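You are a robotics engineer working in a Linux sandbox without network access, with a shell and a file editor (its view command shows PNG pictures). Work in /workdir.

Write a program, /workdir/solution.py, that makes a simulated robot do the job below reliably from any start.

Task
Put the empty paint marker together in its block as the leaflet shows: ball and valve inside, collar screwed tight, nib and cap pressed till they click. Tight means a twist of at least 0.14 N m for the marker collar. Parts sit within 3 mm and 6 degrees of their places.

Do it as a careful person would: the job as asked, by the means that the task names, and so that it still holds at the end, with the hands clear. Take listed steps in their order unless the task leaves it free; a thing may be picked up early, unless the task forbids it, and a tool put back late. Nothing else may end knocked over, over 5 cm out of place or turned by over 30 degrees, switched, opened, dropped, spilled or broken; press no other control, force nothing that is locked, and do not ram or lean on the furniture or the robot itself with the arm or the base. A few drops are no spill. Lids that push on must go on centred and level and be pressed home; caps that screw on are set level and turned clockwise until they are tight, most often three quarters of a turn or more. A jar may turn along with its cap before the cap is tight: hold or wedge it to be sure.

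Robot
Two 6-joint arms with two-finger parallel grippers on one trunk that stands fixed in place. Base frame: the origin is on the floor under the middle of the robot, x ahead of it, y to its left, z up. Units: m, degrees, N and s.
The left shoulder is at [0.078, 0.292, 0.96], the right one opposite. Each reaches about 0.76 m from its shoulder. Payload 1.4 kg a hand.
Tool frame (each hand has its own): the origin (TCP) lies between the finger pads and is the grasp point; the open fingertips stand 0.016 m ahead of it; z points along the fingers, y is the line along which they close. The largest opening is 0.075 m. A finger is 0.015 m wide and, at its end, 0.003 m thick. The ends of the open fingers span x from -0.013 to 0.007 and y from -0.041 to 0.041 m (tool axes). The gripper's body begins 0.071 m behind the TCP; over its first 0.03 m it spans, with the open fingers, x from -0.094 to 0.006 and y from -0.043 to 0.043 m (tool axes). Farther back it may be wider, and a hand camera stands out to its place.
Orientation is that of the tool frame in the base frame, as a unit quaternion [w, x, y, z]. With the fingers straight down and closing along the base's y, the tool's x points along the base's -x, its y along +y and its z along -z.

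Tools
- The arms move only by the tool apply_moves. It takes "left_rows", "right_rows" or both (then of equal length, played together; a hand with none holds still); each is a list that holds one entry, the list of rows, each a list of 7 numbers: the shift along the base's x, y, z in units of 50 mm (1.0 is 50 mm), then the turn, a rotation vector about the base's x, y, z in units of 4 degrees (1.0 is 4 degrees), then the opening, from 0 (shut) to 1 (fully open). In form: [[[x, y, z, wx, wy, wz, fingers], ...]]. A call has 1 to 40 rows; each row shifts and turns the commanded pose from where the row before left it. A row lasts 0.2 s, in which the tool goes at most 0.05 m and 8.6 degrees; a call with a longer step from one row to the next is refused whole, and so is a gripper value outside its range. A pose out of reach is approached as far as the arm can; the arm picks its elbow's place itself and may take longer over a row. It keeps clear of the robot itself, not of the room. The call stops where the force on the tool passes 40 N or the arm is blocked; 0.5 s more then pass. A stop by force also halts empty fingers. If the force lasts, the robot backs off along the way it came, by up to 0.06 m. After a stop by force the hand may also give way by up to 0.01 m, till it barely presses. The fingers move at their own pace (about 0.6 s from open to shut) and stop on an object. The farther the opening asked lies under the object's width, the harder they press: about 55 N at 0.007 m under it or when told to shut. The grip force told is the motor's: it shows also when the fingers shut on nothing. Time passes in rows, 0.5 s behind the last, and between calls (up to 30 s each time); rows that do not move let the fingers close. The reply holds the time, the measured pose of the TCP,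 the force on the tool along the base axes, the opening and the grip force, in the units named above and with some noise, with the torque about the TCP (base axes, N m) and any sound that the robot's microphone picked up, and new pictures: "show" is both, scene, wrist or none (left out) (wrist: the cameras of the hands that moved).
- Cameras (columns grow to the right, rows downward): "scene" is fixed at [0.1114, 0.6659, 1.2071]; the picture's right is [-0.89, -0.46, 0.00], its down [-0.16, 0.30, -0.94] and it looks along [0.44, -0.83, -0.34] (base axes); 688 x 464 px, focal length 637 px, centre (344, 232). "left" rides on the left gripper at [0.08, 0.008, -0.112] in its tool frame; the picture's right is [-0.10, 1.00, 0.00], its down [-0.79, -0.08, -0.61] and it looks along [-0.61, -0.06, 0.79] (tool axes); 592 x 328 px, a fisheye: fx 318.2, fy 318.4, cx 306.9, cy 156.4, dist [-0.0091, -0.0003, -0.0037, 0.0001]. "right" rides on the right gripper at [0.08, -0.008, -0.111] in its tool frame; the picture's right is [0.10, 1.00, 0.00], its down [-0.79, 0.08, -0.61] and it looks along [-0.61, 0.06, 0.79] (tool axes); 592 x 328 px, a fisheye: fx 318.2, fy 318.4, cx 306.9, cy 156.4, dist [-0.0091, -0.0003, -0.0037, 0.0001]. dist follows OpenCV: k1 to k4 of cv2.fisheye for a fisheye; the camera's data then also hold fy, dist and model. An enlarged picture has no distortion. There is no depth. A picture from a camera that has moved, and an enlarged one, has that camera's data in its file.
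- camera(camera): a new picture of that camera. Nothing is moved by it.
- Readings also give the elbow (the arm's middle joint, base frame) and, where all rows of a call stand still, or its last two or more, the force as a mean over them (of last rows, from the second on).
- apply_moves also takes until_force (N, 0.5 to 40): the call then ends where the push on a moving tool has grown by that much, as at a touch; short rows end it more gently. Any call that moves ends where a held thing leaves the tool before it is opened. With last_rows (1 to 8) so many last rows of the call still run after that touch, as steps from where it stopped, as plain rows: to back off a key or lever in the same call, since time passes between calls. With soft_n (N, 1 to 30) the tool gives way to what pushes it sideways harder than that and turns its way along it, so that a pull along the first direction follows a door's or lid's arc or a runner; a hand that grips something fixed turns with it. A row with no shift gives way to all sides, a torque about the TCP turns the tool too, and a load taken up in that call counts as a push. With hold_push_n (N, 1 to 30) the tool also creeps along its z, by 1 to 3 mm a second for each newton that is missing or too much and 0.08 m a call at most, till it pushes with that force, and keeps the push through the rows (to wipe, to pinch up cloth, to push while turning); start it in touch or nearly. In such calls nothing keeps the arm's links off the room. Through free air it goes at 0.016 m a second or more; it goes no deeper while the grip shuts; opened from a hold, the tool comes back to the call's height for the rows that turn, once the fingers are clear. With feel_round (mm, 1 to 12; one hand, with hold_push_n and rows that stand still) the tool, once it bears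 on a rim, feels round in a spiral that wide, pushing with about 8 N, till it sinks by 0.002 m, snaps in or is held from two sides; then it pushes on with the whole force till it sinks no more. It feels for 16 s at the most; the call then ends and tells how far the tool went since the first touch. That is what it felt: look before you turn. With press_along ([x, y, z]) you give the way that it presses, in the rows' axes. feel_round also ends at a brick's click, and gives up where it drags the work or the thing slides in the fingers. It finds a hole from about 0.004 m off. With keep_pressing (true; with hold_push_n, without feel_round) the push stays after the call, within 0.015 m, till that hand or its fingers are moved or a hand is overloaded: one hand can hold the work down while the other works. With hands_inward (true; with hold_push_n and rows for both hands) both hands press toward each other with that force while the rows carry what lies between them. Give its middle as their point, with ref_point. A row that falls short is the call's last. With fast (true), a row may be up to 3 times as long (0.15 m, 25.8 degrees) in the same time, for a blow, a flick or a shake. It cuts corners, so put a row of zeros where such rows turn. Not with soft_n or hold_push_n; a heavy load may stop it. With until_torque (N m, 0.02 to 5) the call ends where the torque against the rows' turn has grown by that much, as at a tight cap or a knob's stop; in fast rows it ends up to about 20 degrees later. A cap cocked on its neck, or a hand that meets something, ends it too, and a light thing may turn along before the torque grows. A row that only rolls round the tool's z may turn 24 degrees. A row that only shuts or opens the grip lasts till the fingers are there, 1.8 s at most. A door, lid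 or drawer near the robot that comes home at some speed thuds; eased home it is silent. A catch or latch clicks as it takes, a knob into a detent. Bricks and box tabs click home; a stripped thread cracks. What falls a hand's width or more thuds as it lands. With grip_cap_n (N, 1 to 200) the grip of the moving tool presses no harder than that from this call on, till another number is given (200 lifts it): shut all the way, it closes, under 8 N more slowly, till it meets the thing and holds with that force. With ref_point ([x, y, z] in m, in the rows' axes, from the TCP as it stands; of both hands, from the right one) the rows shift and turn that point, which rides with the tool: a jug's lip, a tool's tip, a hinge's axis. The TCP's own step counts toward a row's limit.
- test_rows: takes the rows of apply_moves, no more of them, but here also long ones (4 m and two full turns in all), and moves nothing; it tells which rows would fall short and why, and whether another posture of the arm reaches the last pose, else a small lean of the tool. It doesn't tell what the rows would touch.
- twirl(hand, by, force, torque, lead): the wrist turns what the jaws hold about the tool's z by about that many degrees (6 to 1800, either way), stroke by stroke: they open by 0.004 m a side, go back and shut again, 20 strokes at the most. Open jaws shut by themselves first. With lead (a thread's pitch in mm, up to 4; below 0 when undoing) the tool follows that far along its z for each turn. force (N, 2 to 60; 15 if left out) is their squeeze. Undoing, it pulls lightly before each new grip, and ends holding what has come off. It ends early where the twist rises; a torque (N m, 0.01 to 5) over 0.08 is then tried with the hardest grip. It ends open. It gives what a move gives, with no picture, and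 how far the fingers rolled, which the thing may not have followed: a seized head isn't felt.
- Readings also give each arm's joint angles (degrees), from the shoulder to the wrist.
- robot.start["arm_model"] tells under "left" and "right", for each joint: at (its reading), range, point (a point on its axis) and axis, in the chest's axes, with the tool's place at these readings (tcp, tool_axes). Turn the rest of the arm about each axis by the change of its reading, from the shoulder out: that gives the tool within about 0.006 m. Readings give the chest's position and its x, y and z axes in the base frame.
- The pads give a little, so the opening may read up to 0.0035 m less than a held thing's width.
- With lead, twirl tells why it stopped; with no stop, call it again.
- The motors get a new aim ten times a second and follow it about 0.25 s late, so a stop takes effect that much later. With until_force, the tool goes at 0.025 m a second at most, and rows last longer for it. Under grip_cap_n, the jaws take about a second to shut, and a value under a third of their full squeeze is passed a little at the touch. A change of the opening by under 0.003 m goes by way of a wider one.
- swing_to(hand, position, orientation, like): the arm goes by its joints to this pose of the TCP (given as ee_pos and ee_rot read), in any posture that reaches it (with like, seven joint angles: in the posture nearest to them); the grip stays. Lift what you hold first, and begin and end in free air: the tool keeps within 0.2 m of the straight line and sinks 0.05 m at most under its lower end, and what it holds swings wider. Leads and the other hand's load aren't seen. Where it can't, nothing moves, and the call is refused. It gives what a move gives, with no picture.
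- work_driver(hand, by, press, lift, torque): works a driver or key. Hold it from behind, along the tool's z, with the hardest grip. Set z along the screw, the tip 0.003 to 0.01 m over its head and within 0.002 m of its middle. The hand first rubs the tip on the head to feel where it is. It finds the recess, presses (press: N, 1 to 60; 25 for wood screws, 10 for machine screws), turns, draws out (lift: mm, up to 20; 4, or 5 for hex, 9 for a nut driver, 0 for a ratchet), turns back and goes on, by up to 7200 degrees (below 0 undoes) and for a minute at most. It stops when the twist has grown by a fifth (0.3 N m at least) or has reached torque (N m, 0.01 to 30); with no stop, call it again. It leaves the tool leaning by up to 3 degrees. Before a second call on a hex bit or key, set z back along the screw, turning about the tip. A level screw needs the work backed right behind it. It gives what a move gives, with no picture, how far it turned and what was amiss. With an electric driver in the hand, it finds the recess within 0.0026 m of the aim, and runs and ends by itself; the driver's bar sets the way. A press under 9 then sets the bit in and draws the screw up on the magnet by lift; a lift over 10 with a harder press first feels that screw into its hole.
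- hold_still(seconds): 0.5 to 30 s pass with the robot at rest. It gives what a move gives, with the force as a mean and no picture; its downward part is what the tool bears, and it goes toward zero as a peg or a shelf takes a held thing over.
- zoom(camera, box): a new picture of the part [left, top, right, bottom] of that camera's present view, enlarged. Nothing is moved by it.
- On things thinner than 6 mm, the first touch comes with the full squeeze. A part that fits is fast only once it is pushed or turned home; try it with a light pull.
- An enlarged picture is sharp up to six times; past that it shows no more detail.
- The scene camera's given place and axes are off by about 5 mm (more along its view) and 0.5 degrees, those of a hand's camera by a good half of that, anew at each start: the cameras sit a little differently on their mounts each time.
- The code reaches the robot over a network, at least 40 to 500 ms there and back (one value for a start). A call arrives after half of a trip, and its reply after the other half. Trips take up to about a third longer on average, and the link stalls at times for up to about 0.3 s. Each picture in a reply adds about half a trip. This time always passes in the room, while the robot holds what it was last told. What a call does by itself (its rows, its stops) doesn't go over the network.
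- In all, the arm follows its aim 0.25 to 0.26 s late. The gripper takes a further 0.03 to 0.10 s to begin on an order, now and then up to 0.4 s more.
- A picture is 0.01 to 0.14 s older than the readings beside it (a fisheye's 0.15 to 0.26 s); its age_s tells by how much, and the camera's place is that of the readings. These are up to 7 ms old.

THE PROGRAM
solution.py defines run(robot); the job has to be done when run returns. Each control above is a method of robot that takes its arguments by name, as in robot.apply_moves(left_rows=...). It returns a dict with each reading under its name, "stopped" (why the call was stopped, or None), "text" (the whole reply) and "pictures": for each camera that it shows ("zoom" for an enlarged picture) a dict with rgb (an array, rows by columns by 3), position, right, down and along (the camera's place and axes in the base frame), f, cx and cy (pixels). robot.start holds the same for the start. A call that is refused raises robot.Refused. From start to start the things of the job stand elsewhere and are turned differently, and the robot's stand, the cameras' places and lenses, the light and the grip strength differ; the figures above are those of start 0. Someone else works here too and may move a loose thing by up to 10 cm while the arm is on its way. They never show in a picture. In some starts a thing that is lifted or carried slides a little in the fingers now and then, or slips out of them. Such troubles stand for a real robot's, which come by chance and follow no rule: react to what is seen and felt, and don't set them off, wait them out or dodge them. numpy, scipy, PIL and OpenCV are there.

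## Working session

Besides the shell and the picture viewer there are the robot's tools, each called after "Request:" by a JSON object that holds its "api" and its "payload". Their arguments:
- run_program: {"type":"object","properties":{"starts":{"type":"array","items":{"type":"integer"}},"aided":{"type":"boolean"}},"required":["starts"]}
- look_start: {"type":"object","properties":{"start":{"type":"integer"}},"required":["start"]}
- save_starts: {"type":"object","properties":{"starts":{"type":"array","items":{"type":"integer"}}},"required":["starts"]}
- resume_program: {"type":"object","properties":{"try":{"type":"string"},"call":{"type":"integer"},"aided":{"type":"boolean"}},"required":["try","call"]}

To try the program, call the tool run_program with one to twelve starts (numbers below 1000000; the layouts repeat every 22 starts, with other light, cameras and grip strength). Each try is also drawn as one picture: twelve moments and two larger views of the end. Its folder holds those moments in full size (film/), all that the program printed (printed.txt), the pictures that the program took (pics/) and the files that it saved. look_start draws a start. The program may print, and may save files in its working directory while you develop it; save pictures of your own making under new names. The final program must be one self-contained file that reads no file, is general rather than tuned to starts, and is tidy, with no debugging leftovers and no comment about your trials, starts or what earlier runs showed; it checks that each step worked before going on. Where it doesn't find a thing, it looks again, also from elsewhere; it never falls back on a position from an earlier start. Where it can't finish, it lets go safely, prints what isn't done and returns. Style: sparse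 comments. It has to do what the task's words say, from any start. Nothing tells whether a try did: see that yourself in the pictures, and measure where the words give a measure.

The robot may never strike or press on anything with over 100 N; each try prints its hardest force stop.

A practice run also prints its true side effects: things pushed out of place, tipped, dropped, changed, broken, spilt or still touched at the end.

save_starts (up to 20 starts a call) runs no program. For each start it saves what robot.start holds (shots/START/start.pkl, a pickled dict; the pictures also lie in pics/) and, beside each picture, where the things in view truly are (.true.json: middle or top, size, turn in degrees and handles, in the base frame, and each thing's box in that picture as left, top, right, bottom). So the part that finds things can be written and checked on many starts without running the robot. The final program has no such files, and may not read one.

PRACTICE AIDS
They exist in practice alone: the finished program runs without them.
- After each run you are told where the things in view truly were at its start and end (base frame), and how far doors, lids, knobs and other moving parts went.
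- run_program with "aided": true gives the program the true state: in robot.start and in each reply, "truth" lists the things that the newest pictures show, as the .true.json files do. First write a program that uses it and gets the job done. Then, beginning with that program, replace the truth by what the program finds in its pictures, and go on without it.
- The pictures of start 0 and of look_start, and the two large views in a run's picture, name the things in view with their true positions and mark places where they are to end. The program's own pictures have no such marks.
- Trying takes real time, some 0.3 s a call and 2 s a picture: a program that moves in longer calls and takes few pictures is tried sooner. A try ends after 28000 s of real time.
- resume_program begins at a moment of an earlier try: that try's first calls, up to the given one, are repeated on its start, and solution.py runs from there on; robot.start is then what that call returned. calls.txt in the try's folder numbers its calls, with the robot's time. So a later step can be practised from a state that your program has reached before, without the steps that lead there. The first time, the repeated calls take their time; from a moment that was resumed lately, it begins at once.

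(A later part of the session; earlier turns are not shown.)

View /workdir/dev/m1.png

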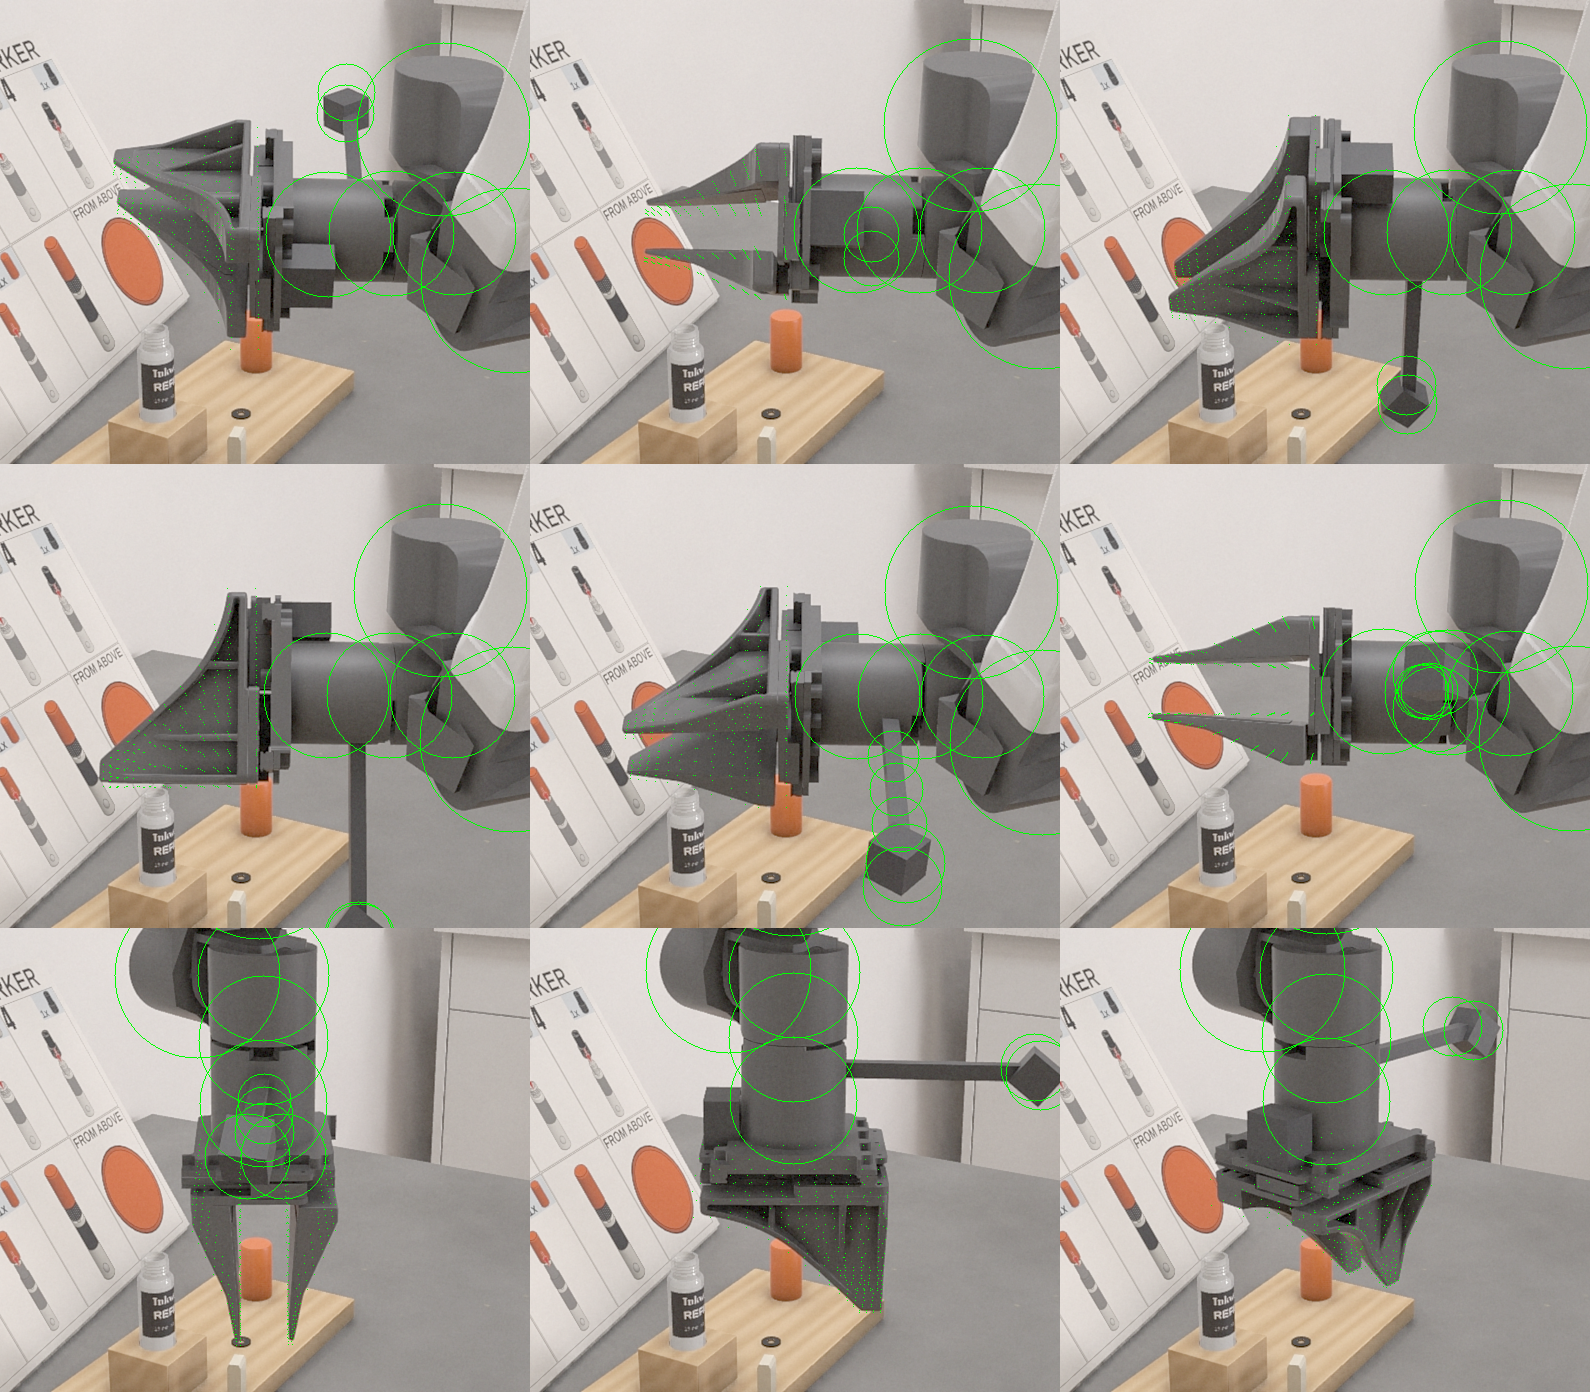

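```bash
cd /workdir && wc -l dev/*.py && cat dev/kin.py dev/vis.py
```

```text
    28 dev/a1.py
    45 dev/a2.py
    29 dev/a3.py
    33 dev/a4.py
    24 dev/a5.py
    44 dev/a6.py
    19 dev/a7.py
   201 dev/arm.py
    13 dev/b1.py
    54 dev/b2.py
     9 dev/b3.py
    37 dev/b4.py
    12 dev/b5.py
    15 dev/b6.py
    11 dev/b7.py
   263 dev/bench.py
    45 dev/dbg.py
    28 dev/dv.py
    32 dev/e1.py
    68 dev/e2.py
    43 dev/e3.py
    32 dev/e4.py
    18 dev/e5.py
    55 dev/e6.py
    11 dev/e7.py
    85 dev/find.py
   105 dev/job.py
   142 dev/kin.py
    11 dev/mont.py
   140 dev/plan.py
    78 dev/shapes.py
    17 dev/show.py
    28 dev/t1.py
     6 dev/t2.py
   206 dev/vis.py
  1987 total
import collections
import functools
import itertools
import math

import cv2
import numpy as np
from scipy.spatial import ConvexHull
from scipy.spatial.distance import cdist
from scipy.spatial.transform import Rotation

UP = np.array([0.0, 0.0, 1.0])
DEG = math.pi / 180
MM = 0.001
FULL = 0.075
AIM = 21 * DEG


def unit(v):
    v = np.asarray(v, float)
    return v / (np.linalg.norm(v, axis=-1, keepdims=True) + 1e-12)


def rot(v):
    return cv2.Rodrigues(np.asarray(v, float))[0]


def rotvec(R):
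    return Rotation.from_matrix(R).as_rotvec()


def frame(R=None, p=(0, 0, 0)):
    T = np.eye(4)
    if R is not None:
        T[:3, :3] = R
    T[:3, 3] = p
    return T


def inv(T):
    return frame(T[:3, :3].T, -T[:3, :3].T @ T[:3, 3])


def apply(T, pts):
    return np.asarray(pts, float) @ T[:3, :3].T + T[:3, 3]


def gap(A, B):
    """Shift and turn that lead from pose A to pose B."""
    return np.r_[B[:3, 3] - A[:3, 3], rotvec(B[:3, :3] @ A[:3, :3].T)]


def nudge(T, d):
    return frame(rot(d[3:]) @ T[:3, :3], T[:3, 3] + d[:3])


def shifted(T, d):
    return frame(None, d) @ T


class Kinematics:
    JOINTS = [0, 1, 3, 4, 5, 6]

    def __init__(self, model, chest):
        j = self.JOINTS
        self.at = np.radians(model['at'])[j]
        self.low, self.high = np.radians(model['range'])[j].T
        self.point = np.array(model['point'])[j] + chest
        self.axis = unit(np.array(model['axis'])[j])
        u, _, vt = np.linalg.svd(np.array(model['tool_axes']).T)
        self.tool = frame(u @ vt, np.array(model['tcp']) + chest)
        p = self.point
        self.sense = np.sign(self.axis[0, 2])
        self.offset = np.linalg.norm((p[1] - p[0])[:2])
        self.upper, self.fore = np.linalg.norm(p[2] - p[1]), np.linalg.norm(p[3] - p[2])
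        self.bend = math.acos((p[3] - p[2])[2] / self.fore) - self.at[1] - self.at[2]
        wrist = p[5] + self.axis[5] * ((p[4] - p[5]) @ self.axis[5])
        self.link = np.linalg.norm(wrist - p[3])
        self.wrist = apply(inv(self.tool), wrist)

    def links(self, q):
        T, out = np.eye(4), []
        for a, p, d in zip(self.axis, self.point, q - self.at):
            R = rot(a * d)
            T = T @ frame(R, p - R @ p)
            out.append(T)
        return np.array(out)

    def fk(self, q):
        return self.links(q)[-1] @ self.tool

    def chain(self, q):
        L = self.links(q)
        axes = np.einsum('nij,nj->ni', L[:, :3, :3], self.axis)
        points = np.einsum('nij,nj->ni', L[:, :3, :3], self.point) + L[:, :3, 3]
        return L[-1] @ self.tool, axes, points

    def jacobian(self, q):
        T, axes, points = self.chain(q)
        return T, np.vstack([np.cross(axes, T[:3, 3] - points).T, axes.T])

    def rough_ik(self, T):
        w = apply(T, self.wrist)
        dx, dy = (w - self.point[0])[:2]
        yaw = math.atan2(dy, dx)
        R = rot(-yaw * UP) @ T[:3, :3]
        side = math.asin(np.clip(R[1, 2], -1, 1))
        pitch = math.atan2(R[0, 2], R[2, 2]) % (2 * math.pi)
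        roll = math.atan2(R[1, 0], R[1, 1])
        r = math.hypot(dx, dy) - self.offset - self.link * math.sin(pitch)
        h = w[2] - self.point[1, 2] - self.link * math.cos(pitch)
        c = (r * r + h * h - self.upper ** 2 - self.fore ** 2) / (2 * self.upper * self.fore)
        if abs(c) >= 1:
            return None
        elbow = math.acos(c)
        q1 = math.atan2(r, h) - math.atan2(self.fore * math.sin(elbow), self.upper + self.fore * c)
        q2 = elbow - self.bend
        s = self.sense
        return np.array([s * yaw, q1, q2, pitch - q1 - q2, math.pi / 2 - s * side, s * roll])

    def ik(self, T, q=None):
        q = self.rough_ik(T) if q is None else q
        if q is None:
            return None
        for _ in range(3):
            now, J = self.jacobian(q)
            q = q + np.linalg.solve(J.T @ J + 1e-7 * np.eye(6), J.T @ gap(now, T))
        return q


def read_pose(reply, hand):
    w, x, y, z = reply[hand + '_ee_rot']
    return frame(Rotation.from_quat([x, y, z, w]).as_matrix(), reply[hand + '_ee_pos'])


def read_joints(kin, reply, hand):
    """Joint angles, sharpened by the finer reading of the tool's pose."""
    q = np.radians(reply[hand + '_joint angles'])[kin.JOINTS]
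    T, J = kin.jacobian(q)
    w = np.r_[[1 / 0.00012] * 3, [1 / (0.05 * DEG)] * 3]
    A = J * w[:, None]
    return q + np.linalg.solve(A.T @ A + np.eye(6) / (0.032 * DEG) ** 2, A.T @ (w * gap(T, read_pose(reply, hand))))


# ---------------------------------------------------------------- shapes and pictures

def half_spaces(points):
    planes = ConvexHull(points).equations
    return planes[np.unique(planes.round(5), axis=0, return_index=True)[1]]


def corners(lo, hi):
    return np.array(list(itertools.product(*zip(lo, hi))), float)


def circle(r, z, n=20, x=0.0, y=0.0):
    a = np.arange(n) * 2 * math.pi / n
    return np.c_[x + r * np.cos(a), y + r * np.sin(a), np.full(n, z)]


class Shape:
    """Convex pieces plus the edges that they show in a picture. Built in mm, kept in m."""

    def __init__(self):
        self.pieces, self.planes, self.lines, self.rings, self.flanks = [], [], [], [], []
        self.radius = None

    def solid(self, points, creases=False):
        points = np.asarray(points, float) * MM
        planes = half_spaces(points)
        self.pieces.append(points)
        self.planes.append(planes)
        if creases:
            on = np.abs(points @ planes[:, :3].T + planes[:, 3]) < 2e-5
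            for i, j in itertools.combinations(range(len(points)), 2):
                if (on[i] & on[j]).sum() >= 2:
                    self.lines.append(points[[i, j]])
        return self

    def box(self, lo, hi, creases=True):
        return self.solid(corners(lo, hi), creases)

    def path(self, *points):
        points = np.array(points, float) * MM
        self.lines += [points[i:i + 2] for i in range(len(points) - 1)]
        return self

    def oblong(self, x, y, z, dx, dy):
        return self.path(*[(x + i * dx / 2, y + j * dy / 2, z) for i, j in ((1, 1), (1, -1), (-1, -1), (-1, 1), (1, 1))])

    def ring(self, r, z, x=0.0, y=0.0):
        self.rings.append(np.array([r, z, x, y]) * MM)
        return self

    def lathe(self, *profile, rings=(0, -1)):
        self.solid(np.vstack([circle(r, z) for r, z in profile]))
        self.flanks += [np.array(a + b) * MM for a, b in zip(profile, profile[1:])]
        for i in rings:
            self.ring(*profile[i])
        return self

    def sphere(self, r):
        self.radius = r * MM
        return self.solid(np.vstack([circle(r * math.cos(a), r + r * math.sin(a), 10) for a in np.linspace(-1.4, 1.4, 7)]))

    def points(self):
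        return np.vstack(self.pieces)

    def contour(self, eye, step):
        """Points on the edges as seen from eye, their tangents and the number of the edge of each."""
        lines, runs = list(self.lines), []
        far, bearing = math.hypot(eye[0], eye[1]), math.atan2(eye[1], eye[0])
        for r0, z0, r1, z1 in self.flanks:
            c = (r0 + (r1 - r0) * (eye[2] - z0) / (z1 - z0)) / (far + 1e-9)
            if abs(c) < 1:
                for a in (bearing + math.acos(c), bearing - math.acos(c)):
                    lines.append(np.array([[r * math.cos(a), r * math.sin(a), z] for r, z in ((r0, z0), (r1, z1))]))
        for a, b in lines:
            length = math.dist(a, b)
            n = min(int(length / step + 0.4), 60)
            runs.append((a + (b - a) * ((np.arange(n) + 0.5) / max(n, 1))[:, None], np.tile((b - a) / length, (n, 1))))
        for r, z, x, y in self.rings:
            c = circle(1.0, 0.0, int(np.clip(2 * math.pi * r / step, 8, 90)))
            runs.append((c * r + [x, y, z], c[:, [1, 0, 2]] * [-1, 1, 0]))
        if self.radius:
            ray = eye - self.radius * UP
            k = self.radius / np.linalg.norm(ray)
            ray = unit(ray)
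            side = unit(np.cross(ray, [0.6, 0.8, -0.1]))
            c = circle(1.0, 0.0, int(np.clip(2 * math.pi * self.radius / step, 12, 60))) @ [side, np.cross(ray, side), ray]
            runs.append((self.radius * (UP + k * ray + math.sqrt(1 - k * k) * c), np.cross(ray, c)))
        ids = np.concatenate([np.full(len(p), i) for i, (p, _) in enumerate(runs)])
        return np.vstack([p for p, _ in runs]), np.vstack([t for _, t in runs]), ids

    def hides(self, eye, points, grow):
        hidden = np.zeros(len(points), bool)
        for planes in self.planes:
            start = planes[:, :3] @ eye + planes[:, 3] - grow
            rate = (points - eye) @ planes[:, :3].T
            t = -start / np.where(np.abs(rate) < 1e-12, 1e-12, rate)
            enter = np.where(rate < 0, t, 0.0).max(1, initial=0.0)
            hidden |= enter < np.where(rate >= 0, t, 1.0).min(1, initial=1.0)
        return hidden


class View:
    """An enlarged picture, its camera's pose and the parts of the robot that stand in it."""

    def __init__(self, picture, pose, screens=()):
        self.rgb = picture['rgb']
        self.f, self.centre = picture['f'], np.array([picture['cx'], picture['cy']]) - 0.5
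        self.size = np.array(self.rgb.shape[1::-1])
        self.soft = cv2.GaussianBlur(self.rgb.astype(np.float32), (0, 0), 0.8)
        self.pose = pose
        self.screens = [(shape, inv(pose) @ T, grow) for shape, T, grow in screens]

    def pixels(self, local):
        return local[..., :2] / np.maximum(local[..., 2:], 0.01) * self.f + self.centre

    def project(self, points):
        return self.pixels(apply(inv(self.pose), points))

    def scale(self, point):
        return self.f / max(apply(inv(self.pose), point)[2], 0.03)

    def inside(self, uv, margin=3):
        return ((uv > margin) & (uv < self.size - 1 - margin)).all(-1)

    def sample(self, image, uv):
        flat = np.float32(uv).reshape(-1, uv.shape[-2], 2)
        out = cv2.remap(image, flat, None, cv2.INTER_LINEAR, borderMode=cv2.BORDER_REPLICATE)
        return out.reshape(uv.shape[:-1] + image.shape[2:])

    def sees(self, points, bodies=()):
        seen = self.inside(self.project(points))
        screens = [(s, self.pose @ T, grow) for s, T, grow in self.screens]
        for shape, T, grow in screens + [(s, T, -0.00012) for s, T in bodies]:
            back = inv(T)
            seen[seen] = ~shape.hides(apply(back, self.pose[:3, 3]), apply(back, points[seen]), grow)
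        return seen

    def outline(self, shape, T, others=(), step=7.0):
        """Visible edge points of a body (in its own frame), their pixels, normals and edge numbers."""
        points, tangents, ids = shape.contour(apply(inv(T), self.pose[:3, 3]), step / self.scale(T[:3, 3]))
        keep = self.sees(apply(T, points), [(shape, T)] + [b for b in others if b[0] is not shape])
        points, tangents = points[keep], tangents[keep]
        uv = self.project(apply(T, points))
        along = unit(self.project(apply(T, points + 1e-4 * tangents)) - uv)
        return points, uv, along[:, ::-1] * [1, -1], ids[keep]

    def steps(self, uv, normals, reach):
        """Offsets and strengths of the clearest colour steps across each edge point."""
        s = np.arange(-reach - 2, reach + 3)
        line = uv[:, None] + normals[:, None] * s[:, None]
        along = normals[:, None, ::-1] * [1, -1]
        tone = sum(self.sample(self.soft, line + along * k) for k in (-3, -1.5, 0, 1.5, 3)) / 5
        g = np.sqrt(((tone[:, 2:] - tone[:, :-2]) ** 2).mean(-1)) / 2
        a, b, c = g[:, :-2], g[:, 1:-1], g[:, 2:]
        faint = 0.012 * (tone[:, 2:-2].mean(-1) + 45)
        nearby = cv2.dilate(g, np.ones((1, 9), np.uint8))[:, 1:-1]
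        peak = np.where((b > a) & (b >= c) & (b > 0.3 * nearby), b * b / (b * b + faint ** 2), 0.0)
        peak *= self.inside(line[:, 2:-2], 1)
        offset = s[2:-2] + np.clip(0.5 * (a - c) / np.minimum(a - 2 * b + c, -1e-9), -0.5, 0.5)
        best = np.argsort(-peak, 1)[:, :5]
        return np.take_along_axis(offset, best, 1), np.take_along_axis(peak, best, 1) ** 2


Fit = collections.namedtuple('Fit', 'x info support counts')


def fit_edges(terms, prior, reach, others=(), rounds=2, step=7.0):
    """Finds the parameters x that lay the edges on the pictures.

    terms: (view, shape, place), where place(x) is the body's pose; prior: spread of each parameter
    or their covariance; reach: how far (m) the edges may lie from where they are expected.
    """
    prior = np.asarray(prior, float)
    stiff = np.linalg.inv(prior) if prior.ndim == 2 else np.diag(prior ** -2.0)
    x, info = np.zeros(len(stiff)), np.zeros_like(stiff)
    support, counts = np.zeros(len(terms)), np.zeros(len(terms))
    for turn in range(rounds):
        rows = []
        for i, (view, shape, place) in enumerate(terms):
            T = place(x)
            mates = [(s, p(x)) for v, s, p in terms if v is view]
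            points, uv, normals, ids = view.outline(shape, T, list(others) + mates, step)
            counts[i] = len(points)
            if len(points):
                span = int(np.clip(reach * view.scale(T[:3, 3]) / 3 ** turn, 3, 60))
                J = np.stack([((view.project(apply(place(x + d), points)) - uv) * normals).sum(1) / 1e-5
                              for d in np.eye(len(x)) * 1e-5], 1)
                share = np.minimum(1.0, (8 / np.bincount(ids)[ids]) ** 0.5)
                rows.append((J, *view.steps(uv, normals, span), np.full(len(uv), span), share, np.full(len(uv), i)))
        if not rows:
            break
        J, offset, strength, span, share, term = map(np.concatenate, zip(*rows))
        dx = np.zeros(len(x))
        for k in np.r_[np.linspace(1, 0, 14), 0, 0]:
            sigma = (0.8 * (span / 1.6) ** k)[:, None]
            like = strength * np.exp(-0.5 * ((offset - (J @ dx)[:, None]) / sigma) ** 2)
            w = like / (like.sum(1, keepdims=True) + 0.15) * share[:, None] / sigma ** 2
            info = J.T @ (J * w.sum(1)[:, None])
            dx = np.linalg.solve(info + stiff, J.T @ (w * offset).sum(1) - stiff @ x)
        x = x + dx
        near = (np.sqrt(strength) * np.exp(-0.5 * ((offset - (J @ dx)[:, None]) / 1.3) ** 2)).max(1)
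        support = np.bincount(term, near, len(terms)) / np.maximum(counts, 1)
    return Fit(x, info, support, counts)
```

```bash
cd /workdir && cat dev/shapes.py dev/find.py dev/arm.py
```

```text
BOARD = (Shape().box((-200, -65, -18), (200, 65, 0), False).oblong(0, 0, 0, 400, 130)
         .box((-26, -26, 0), (26, 26, 36), False).oblong(0, 0, 36, 51.9, 51.9)
         .box((-100, -32, 0), (-70, -8, 12), False).oblong(-85, -20, 12, 29.9, 23.9).oblong(-85, -20, 12, 16.3, 11.3)
         .box((-174, 1, 0), (-146, 29, 8), False).oblong(-160, 15, 8, 27.9, 27.9).ring(7.7, 8, -160, 15)
         .solid(np.vstack([circle(8, z, 12, 85, -20) for z in (0, 1.4)])).ring(8.15, 1.4, 85, -20))
for _x, _y in itertools.product((-26, 26), repeat=2):
    BOARD.path((_x, _y, 2), (_x, _y, 35))
BARREL = (Shape().lathe((13, 36), (13, 46), (13, 81.9), (13, 89), rings=(1, 2))
          .lathe((9.6, 89), (9.6, 104), rings=(1,)))
STAND = (Shape().box((-60, -425, 800), (175, 425, 870), False)
         .solid(np.vstack([circle(35, z, 8, -20) for z in (870, 1500)])))
FINGER = ((16, -6, 2), (-9, -29, 6.5), (-36, -57, 18), (-51, -97, 24), (-68, -97, 24))


@functools.lru_cache(maxsize=None)
def hand_shape(opening):
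    """The hand in its tool frame, at an opening in mm."""
    shape = Shape().box((-94, -43, -86), (6, 43, -66), False)
    shape.solid(np.vstack([circle(30, z, 10, -44) for z in (-86, -200)]))
    for side in (-1, 1):
        for levels in zip(FINGER, FINGER[1:]):
            shape.solid([(x, side * (opening / 2 + y), z)
                         for z, heel, thick in levels for x in (6, heel) for y in (0, thick)])
    return shape


def finger_edges(opening):
    """The fingers' outline as the hand's own camera sees it, at an opening in mm."""
    shape = Shape()
    edges = (((6, 2.94, 14), (5.8, 6.76, -7)), ((6.2, 7.45, -12), (6, 20.5, -43)), ((-9, -0.4, 12), (-42.7, 1.5, -26)),
             ((4, 0, 16), (-4, 0, 16)))
    for side, edge in itertools.product((-1, 1), edges[:4 if opening > 20 else 2]):
        shape.path(*[(x, side * (opening / 2 + y), z) for x, y, z in edge])
    return shape


def leaflet_shape():
    """The stand in the frame of its printed face, with the sheet's edges and rules."""
    foot = np.array([(x, y, z) for x in (-210, 210) for y, z in ((0, 0), (139.4, 262.2), (146, 262), (193, 0))])
    shape = Shape().solid(foot @ LEAN[:3, :3]).oblong(0, 148.5, 0, 420, 297).ring(45, 0, *DISC[:2] / MM)
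    for x in (-101, 0, 101):
        shape.path((x, 9, 0), (x, 268, 0))
    return shape.path((-202, 138, 0), (202, 138, 0))


LEAN = frame(rot([62 * DEG, 0, 0]), (0, 0, 0.003))
DISC = np.array([0.152, 0.064, 0.0])
LEAFLET = leaflet_shape()
BEADS = unit([p for p in itertools.product((-1, 0, 1), repeat=3) if np.abs(p).sum() in (1, 3)]) * 1.1


class Part:
    """A loose part: origin in its foot, z up as it sits in the marker. Figures in mm and degrees."""

    def __init__(self, name, shape, waist, widths, lean, entry, seat, base=None):
        self.name, self.shape, self.base = name, shape, base
        self.length = shape.points[:, 2].max()
        self.middle = self.length / 2 * UP
        self.waist, self.widths, self.lean = waist * MM, np.array(widths) * MM, lean * DEG
        self.entry, self.seat = entry * MM, seat * MM


BALL = Part('ball', Shape().sphere(5.5), waist=5.5, widths=(11, 11), lean=0, entry=104, seat=2)
VALVE = Part('valve', Shape().lathe((4.8, 0), (7.1, 4), (7.1, 22), rings=(0, 1)).lathe((9.6, 22), (9.6, 24))
             .lathe((6, 24), (6, 33), rings=(1,)).lathe((3.5, 33), (3.5, 34.5)),
             waist=23, widths=(19.2, 19.2), lean=82, entry=104, seat=82)
COLLAR = Part('collar', Shape().lathe((13.1, 0), (13.5, 1), (13.5, 19), (13, 20.1), rings=(0, 2, 3)).ring(10.4, 0)
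              .lathe((11.3, 20.1), (10.87, 45)),
              waist=33, widths=(22.2, 22.2), lean=95, entry=106, seat=91.5)
NIB = Part('nib', Shape().solid([(i * x, j * y, z) for x, y, z in ((6, 3.5, 0), (7.5, 5, 1.5), (7.5, 5, 31), (7.5, 3.6, 34))
                                 for i in (-1, 1) for j in (-1, 1)], creases=True),
           waist=28, widths=(15, 10), lean=90, entry=45, seat=26.5, base=COLLAR)
CAP = Part('cap', Shape().lathe((13.8, 0), (13.72, 45.5), (12.6, 48)).ring(11.8, 0),
           waist=33, widths=(27.5, 27.5), lean=90, entry=61, seat=20, base=COLLAR)
PARTS = BALL, VALVE, COLLAR, NIB, CAP
SLOT = Shape().oblong(0, 0, 45, 15.8, 10.8)


# ---------------------------------------------------------------- finding the board and the leaflet

def hues(view):
    """Redness, yellowness and brightness of each pixel, against the grey that fills most of a picture."""
    log = np.log(view.soft + 12)
    red, yellow = log[..., 0] - log[..., 1], log[..., 1] - log[..., 2]
    bright = view.soft.mean(-1)
    grey = (np.abs(red) + np.abs(yellow) < 0.22) & (bright > 50)
    if grey.mean() > 0.03:
        red, yellow = red - np.median(red[grey]), yellow - np.median(yellow[grey])
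    return red, yellow, bright


def level(x, y, z, yaw):
    return frame(rot(yaw * UP), (x, y, z))


def refine(views, shape, T, prior, reaches, others=(), step=7.0):
    for reach in reaches:
        fit = fit_edges([(v, shape, functools.partial(nudge, T)) for v in views], prior, reach, others, step=step)
        T = nudge(T, fit.x)
    return T, fit


def mean_support(fit):
    return float(fit.support @ fit.counts / (fit.counts.sum() + 10))


def locate_board(view, heights, expected=None):
    """The board's pose as this view has it, and how well its edges agree."""
    red, yellow, bright = hues(view)
    wood = (red > 0.1) & (yellow > 0.22) & (red < yellow)
    vote = np.float32(wood) - np.float32((yellow < 0.15) & (bright > 55))
    cell, half = 0.006, 42
    grid = np.stack(np.meshgrid(np.arange(0, 1.0, cell), np.arange(-0.65, 0.65, cell), [0.0], indexing='ij'), -1)[:, :, 0]
    stamp = np.stack(np.meshgrid(*[np.arange(-half, half + 1) * cell] * 2, [0.0], indexing='ij'), -1)[:, :, 0]
    stamps = []
    for yaw in np.arange(0, 180, 3) * DEG:
        out = (np.abs(stamp @ rot(yaw * UP))[..., :2] - [0.205, 0.07]).max(-1)
        stamps.append((yaw, np.float32(out < 0) - np.float32((out > 0) & (out < 0.04))))
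    guesses = []
    for z in heights:
        uv = view.project(grid + (z - 0.009) * UP)
        plan = view.sample(vote, uv) * view.inside(uv)
        matches = [(cv2.minMaxLoc(cv2.matchTemplate(plan, s, cv2.TM_CCORR))[1::2], yaw) for yaw, s in stamps]
        (score, (j, i)), yaw = max(matches)
        guesses.append((score, *grid[i + half, j + half, :2], z, yaw))
    best = None, 0.0
    for _, x, y, z, yaw in sorted(guesses)[-3:]:
        for turn, slide in itertools.product((0, math.pi), (0, -0.02, 0.02)):
            if expected is not None and math.cos(yaw + turn - expected) < 0.9:
                continue
            T = level(x, y, z, yaw + turn) @ frame(None, (slide, 0, 0))
            T, fit = refine([view], BOARD, T, [0.02] * 3 + [0.04] * 3, (0.02, 0.008), [(BARREL, T)])
            if mean_support(fit) > best[1] and fit.counts[0] > 40:
                best = T, mean_support(fit)
    return best


def locate_leaflet(view, table, others):
    red, yellow, bright = hues(view)
    orange = (red > 0.4) & (red > yellow)
    paper = np.float32(bright * (np.abs(yellow) < 0.12)) / 255
    across = np.linspace(-0.2, 0.2, 25)
    face = np.array([(x, y, 0) for x in across for y in (0.015, 0.04, 0.135, 0.2)])
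    before = np.array([(x, y, 0) for x in across for y in (-0.015, -0.035)])
    _, _, stats, middles = cv2.connectedComponentsWithStats(np.uint8(orange))
    best = None, 0.0
    for i in 1 + np.argsort(-stats[1:, cv2.CC_STAT_AREA])[:3]:
        ray = view.pose[:3, :3] @ np.r_[(middles[i] - view.centre) / view.f, 1]
        disc = view.pose[:3, 3] + ray * (table + apply(LEAN, DISC)[2] - view.pose[2, 3]) / min(ray[2], -0.05)
        guesses = []
        for yaw in np.arange(0, 360, 3) * DEG:
            T = level(0, 0, 0, yaw) @ LEAN
            T[:3, 3] += disc - apply(T, DISC)
            if T[:3, 2] @ (view.pose[:3, 3] - disc) > 0:
                on, off = (view.sample(paper, view.project(apply(T, p))).mean() for p in (face, before))
                guesses.append((on - off, yaw, T))
        for _, _, T in sorted(guesses)[-5:]:
            T, fit = refine([view], LEAFLET, T, [0.02, 0.02, 0.001, 0.003, 0.003, 0.08], (0.02, 0.008), others)
            if mean_support(fit) > best[1] and fit.counts[0] > 60:
                best = T, mean_support(fit)
    return best


# ---------------------------------------------------------------- one arm

def camera_pose(picture):
    u, _, vt = np.linalg.svd(np.array([picture['right'], picture['down'], picture['along']]).T)
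    return frame(u @ vt, picture['position'])


@functools.lru_cache(maxsize=None)
def hand_spheres(opening):
    """Spheres (x, y, z, r) that cover the hand, at an opening in mm."""
    z, heel, thick = np.array(FINGER, float)[::-1].T
    rows = []
    for h in (16, 12, 8, 3, -3, -9, -17, -26, -36, -44, -51, -66):
        back, t = np.interp(h, z, heel), np.interp(h, z, thick)
        for x in np.linspace(6, back, int((6 - back) / (4 if h > 0 else 9)) + 1):
            rows += [(x, side * (opening / 2 + y), h, 0) for side in (-1, 1) for y in (0, t)]
    rows += [(x, y, -78, 12) for x in (-84, -64, -44, -24, -4) for y in (-34, -12, 12, 34)]
    rows += [(x, y, -62, 7) for x in range(-90, 1, 15) for y in (-36, 36)]
    rows += [(-44, 0, h, 35) for h in (-105, -140, -175)] + [(x, 0, -122, 14) for x in (5, 30, 55)]
    return np.array(rows + [(88, y, -122, 19) for y in (-8, 8)]) * MM


class Arm:
    """Moves one arm past its joints' friction and keeps a model of where its hand truly is."""

    PLAY = np.array([[0.38, 1.2, 0.8, 0.95, 0.7, 0.65], [0.38, 1.55, 1.3, 1.0, 0.7, 0.7]]) * DEG
    STIFFNESS = np.array([80.0, 80.0, 80.0, 10.0, 10.0, 10.0])
    SCATTER = np.array([0.07, 0.12, 0.14, 0.09, 0.06, 0.06]) * DEG
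    BIAS = np.r_[np.array([1.5, 1.0, 1.0, 2.5, 2.0, 2.5]) * DEG, [0.0012] * 3, [0.3 * DEG] * 3, [0.012] * 3,
                 0.02, 0.02, 0.05, 0.05]

    def __init__(self, robot, name):
        start = robot.start
        self.robot, self.name = robot, name
        self.kin = Kinematics(start['arm_model'][name], np.round(start['chest position'], 3))
        self.heard = []
        self.read(start)
        self.command, self.aim = self.kin.fk(self.q), self.q
        self.jaw = self.opening
        self.play, self.kick = self.PLAY.copy(), np.tile([2.4, 1.6, 1.5, 1.5, 1.6, 1.65], (2, 1))
        self.mount = inv(self.command) @ camera_pose(start['pictures'][name])
        self.bias, self.doubt = np.zeros(len(self.BIAS)), np.diag(self.BIAS ** 2)
        self.checked_at = self.q
        self.load = None

    def read(self, reply):
        self.q = read_joints(self.kin, reply, self.name)
        self.opening, self.squeeze = reply[self.name + '_opening'], reply[self.name + '_finger_force']
        self.force = np.array(reply.get(self.name + '_mean force', reply[self.name + '_force']))
        self.torque = np.array(reply[self.name + '_torque'])
        self.reply = reply

    def pose(self, q=None, bias=None):
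        q, b = self.q if q is None else q, self.bias if bias is None else bias
        sag = np.r_[0, b[15:], 0] * (self.kin.jacobian(q)[1][2] + [0, 0.42, 0.28, 0.06, 0, 0])
        return frame(None, b[12:15]) @ self.kin.fk(q + b[:6] + sag) @ nudge(np.eye(4), b[6:12])

    def reach(self, T, margin=4 * DEG):
        """Rough joint readings for a true pose, or None if it is out of reach."""
        b = self.bias
        q = self.kin.rough_ik(frame(None, -b[12:15]) @ T @ inv(nudge(np.eye(4), b[6:12])))
        if q is None:
            return None
        q = q - b[:6]
        return q if self.slack(q) > margin else None

    def slack(self, q):
        """How far a posture is from the joints' ends, a straight elbow and a folded wrist."""
        kin = self.kin
        return min((q - kin.low).min(), (kin.high - q).min(), (q[2] + kin.bend - 8 * DEG) / 3,
                   (math.pi / 2 - abs(q[4] - math.pi / 2)) / 3)

    def joints(self, T, q):
        for _ in range(4):
            J = self.kin.jacobian(q + self.bias[:6])[1]
            q = q + np.linalg.solve(J.T @ J + 1e-5 * np.eye(6), J.T @ gap(self.pose(q), T))
        return np.clip(q, self.kin.low + DEG, self.kin.high - DEG)

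    def spheres(self, q, opening, load=None):
        T, _, p = self.kin.chain(q + self.bias[:6])
        wrist = apply(T, self.kin.wrist)
        links = np.vstack([np.linspace(p[1], p[2], 5)[1:], np.linspace(p[2], p[3], 6)[1:],
                           wrist + 0.06 * unit(p[4] - wrist)]) + self.bias[12:15]
        T = frame(None, self.bias[12:15]) @ T @ nudge(np.eye(4), self.bias[6:12])
        hand = hand_spheres(round(opening / MM))
        if load:
            hand = np.vstack([hand, np.pad(apply(load[1], load[0].shape.points[::2]), ((0, 0), (0, 1)))])
        return np.vstack([np.c_[links, np.full(len(links), 0.047)], np.c_[apply(T, hand[:, :3]), hand[:, 3]]])

    def camera_model(self):
        """The camera's pose, how it depends on the biases, and its covariance."""
        C = self.pose() @ self.mount
        H = np.stack([gap(C, self.pose(None, self.bias + d) @ self.mount) / 1e-4
                      for d in np.eye(len(self.bias)) * 1e-4], 1)
        drift = min(np.linalg.norm(self.q - self.checked_at), 0.7)
        self.doubt[:6, :6] += np.eye(6) * drift * (0.06 * DEG) ** 2
        self.checked_at = self.q
        J = H[:, :6]
        return C, H, H @ self.doubt @ H.T + J @ J.T * (0.04 * DEG) ** 2 + np.diag([1e-8] * 6)

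    def correct(self, H, S, shift, info):
        gain = self.doubt @ H.T @ np.linalg.inv(S)
        self.bias = self.bias + gain @ shift
        self.doubt = self.doubt - gain @ (S - np.linalg.inv(np.linalg.inv(S) + info)) @ gain.T

    def send(self, aims, **options):
        """Plays joint aims, one to a row. Returns why the call was stopped, if it was."""
        rows = []
        for q in aims:
            T = self.kin.fk(np.clip(q, self.kin.low + 0.3 * DEG, self.kin.high - 0.3 * DEG))
            d = gap(self.command, T)
            n = int(max(np.linalg.norm(d[:3]) / 0.045, np.linalg.norm(d[3:]) / (8 * DEG))) + 1
            rows += [[*(d[:3] / 0.05 / n), *(d[3:] / (4 * DEG) / n), float(np.clip(self.jaw / FULL, 0, 1))]] * n
            self.command = T
        self.aim = aims[-1]
        for i in range(0, len(rows), 40):
            reply = self.robot.apply_moves(**{self.name + '_rows': [rows[i:i + 40]]}, **options)
            self.read(reply)
            trace('sent', self, reply)
            if reply['stopped']:
                self.command, self.aim = self.kin.fk(self.q), self.q
                return reply['stopped']
        return None

    def lead(self, way):
        """How far each joint's aim has to run ahead of it to move it that way, or to leave it at rest."""
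        ahead, behind = self.play
        return (ahead - behind + np.sign(way) * (ahead + behind)) / 2

    def follow(self, path, **options):
        """Runs along joint waypoints, leading each joint by its dead band, then lets the joints rest."""
        start, aims, way = self.q, [], np.zeros(6)
        for before, q in zip([start] + path, path):
            way = np.where(np.abs(q - before) > 0.02 * DEG, np.sign(q - before), way)
            aims.append(q + self.lead(way))
        stopped = self.send(aims + aims[-1:] * 2 + [path[-1] + self.lead(0)], **options)
        if not stopped:
            short = np.clip((path[-1] - self.q) * way, -0.6 * DEG, 0.6 * DEG)
            for j in np.flatnonzero((path[-1] - start) * way > 0.5 * DEG):
                self.play[int(way[j] < 0), j] += 0.35 * short[j]
            self.play = np.clip(self.play, 0.4 * self.PLAY, 1.6 * self.PLAY)
        return stopped

    def effort(self, wrench, point):
        """The offsets of the joints' aims that put a force and torque on a point."""
        J = self.kin.jacobian(self.q + self.bias[:6])[1]
        lever = point - self.pose()[:3, 3]
        return J.T @ np.r_[wrench[:3], wrench[3:] + np.cross(lever, wrench[:3])] / self.STIFFNESS

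    def tap(self, dq):
        """Shifts joints by less than their dead band, with one short pulse."""
        start, rest, side = self.q, self.lead(0), (np.int8(dq < 0), np.arange(6))
        self.send([start + rest + (self.lead(dq) - rest) * self.kick[side] + 1.3 * dq, start + rest])
        share = np.clip((self.q - start) / (dq + 1e-9), 0, 2.5)
        self.kick[side] = np.clip(self.kick[side] + (dq != 0) * 0.13 * (1 - share), 0.9, 3.0)

    def line(self, T, pace=0.008):
        """Joint waypoints of a straight move to a true pose."""
        start = self.pose()
        d = gap(start, T)
        n = int(max(np.linalg.norm(d[:3]) / pace, np.linalg.norm(d[3:]) / (pace * 8))) + 1
        path = [self.q]
        for t in np.linspace(0, 1, n + 1)[1:]:
            path.append(self.joints(nudge(start, d * t), path[-1]))
        return path[1:]

    def glide(self, T, pace=0.008):
        return self.follow(self.line(T, pace))

    def settle(self, T, point=(0, 0, 0), across=0.0005, height=0.001, turn=1.5 * DEG, tries=12):
        """Brings a point of the hand to its place, each time with as few joints as will do."""
        weight = 1 / np.array([across, across, height, turn, turn, turn])
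        tip = frame(None, point)
        for attempt in range(tries + 1):
            now = self.pose()
            error = gap(now @ tip, T @ tip) * weight
            size = max(np.linalg.norm(error[:2]), abs(error[2]), np.linalg.norm(error[3:]))
            if size < 1 or attempt == tries:
                break
            J = self.kin.jacobian(self.q + self.bias[:6])[1]
            J[:3] += np.cross(J[3:].T, now[:3, :3] @ tip[:3, 3]).T
            J *= weight[:, None]
            options = []
            for used in itertools.product((0.0, 1.0), repeat=6):
                A = J * used
                dq = np.linalg.solve(A.T @ A + np.eye(6) / (5 * DEG) ** 2, A.T @ error)
                cost = ((A @ dq - error) ** 2).sum() + ((A * self.SCATTER) ** 2).sum() + dq @ dq / (5 * DEG) ** 2
                options.append((cost, used, dq))
            dq = min(options[1:])[2]
            if np.abs(dq).max() < 0.7 * DEG and abs(dq[0]) < 0.15 * DEG:
                self.tap(dq)
            elif self.follow([self.q + dq]):
                break
        trace('settled', self, attempt, error / weight)
        return size

    def grip(self, opening, force=None):
        self.jaw = opening
        self.send([self.aim] * 2, **({} if force is None else {'grip_cap_n': force}))
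```

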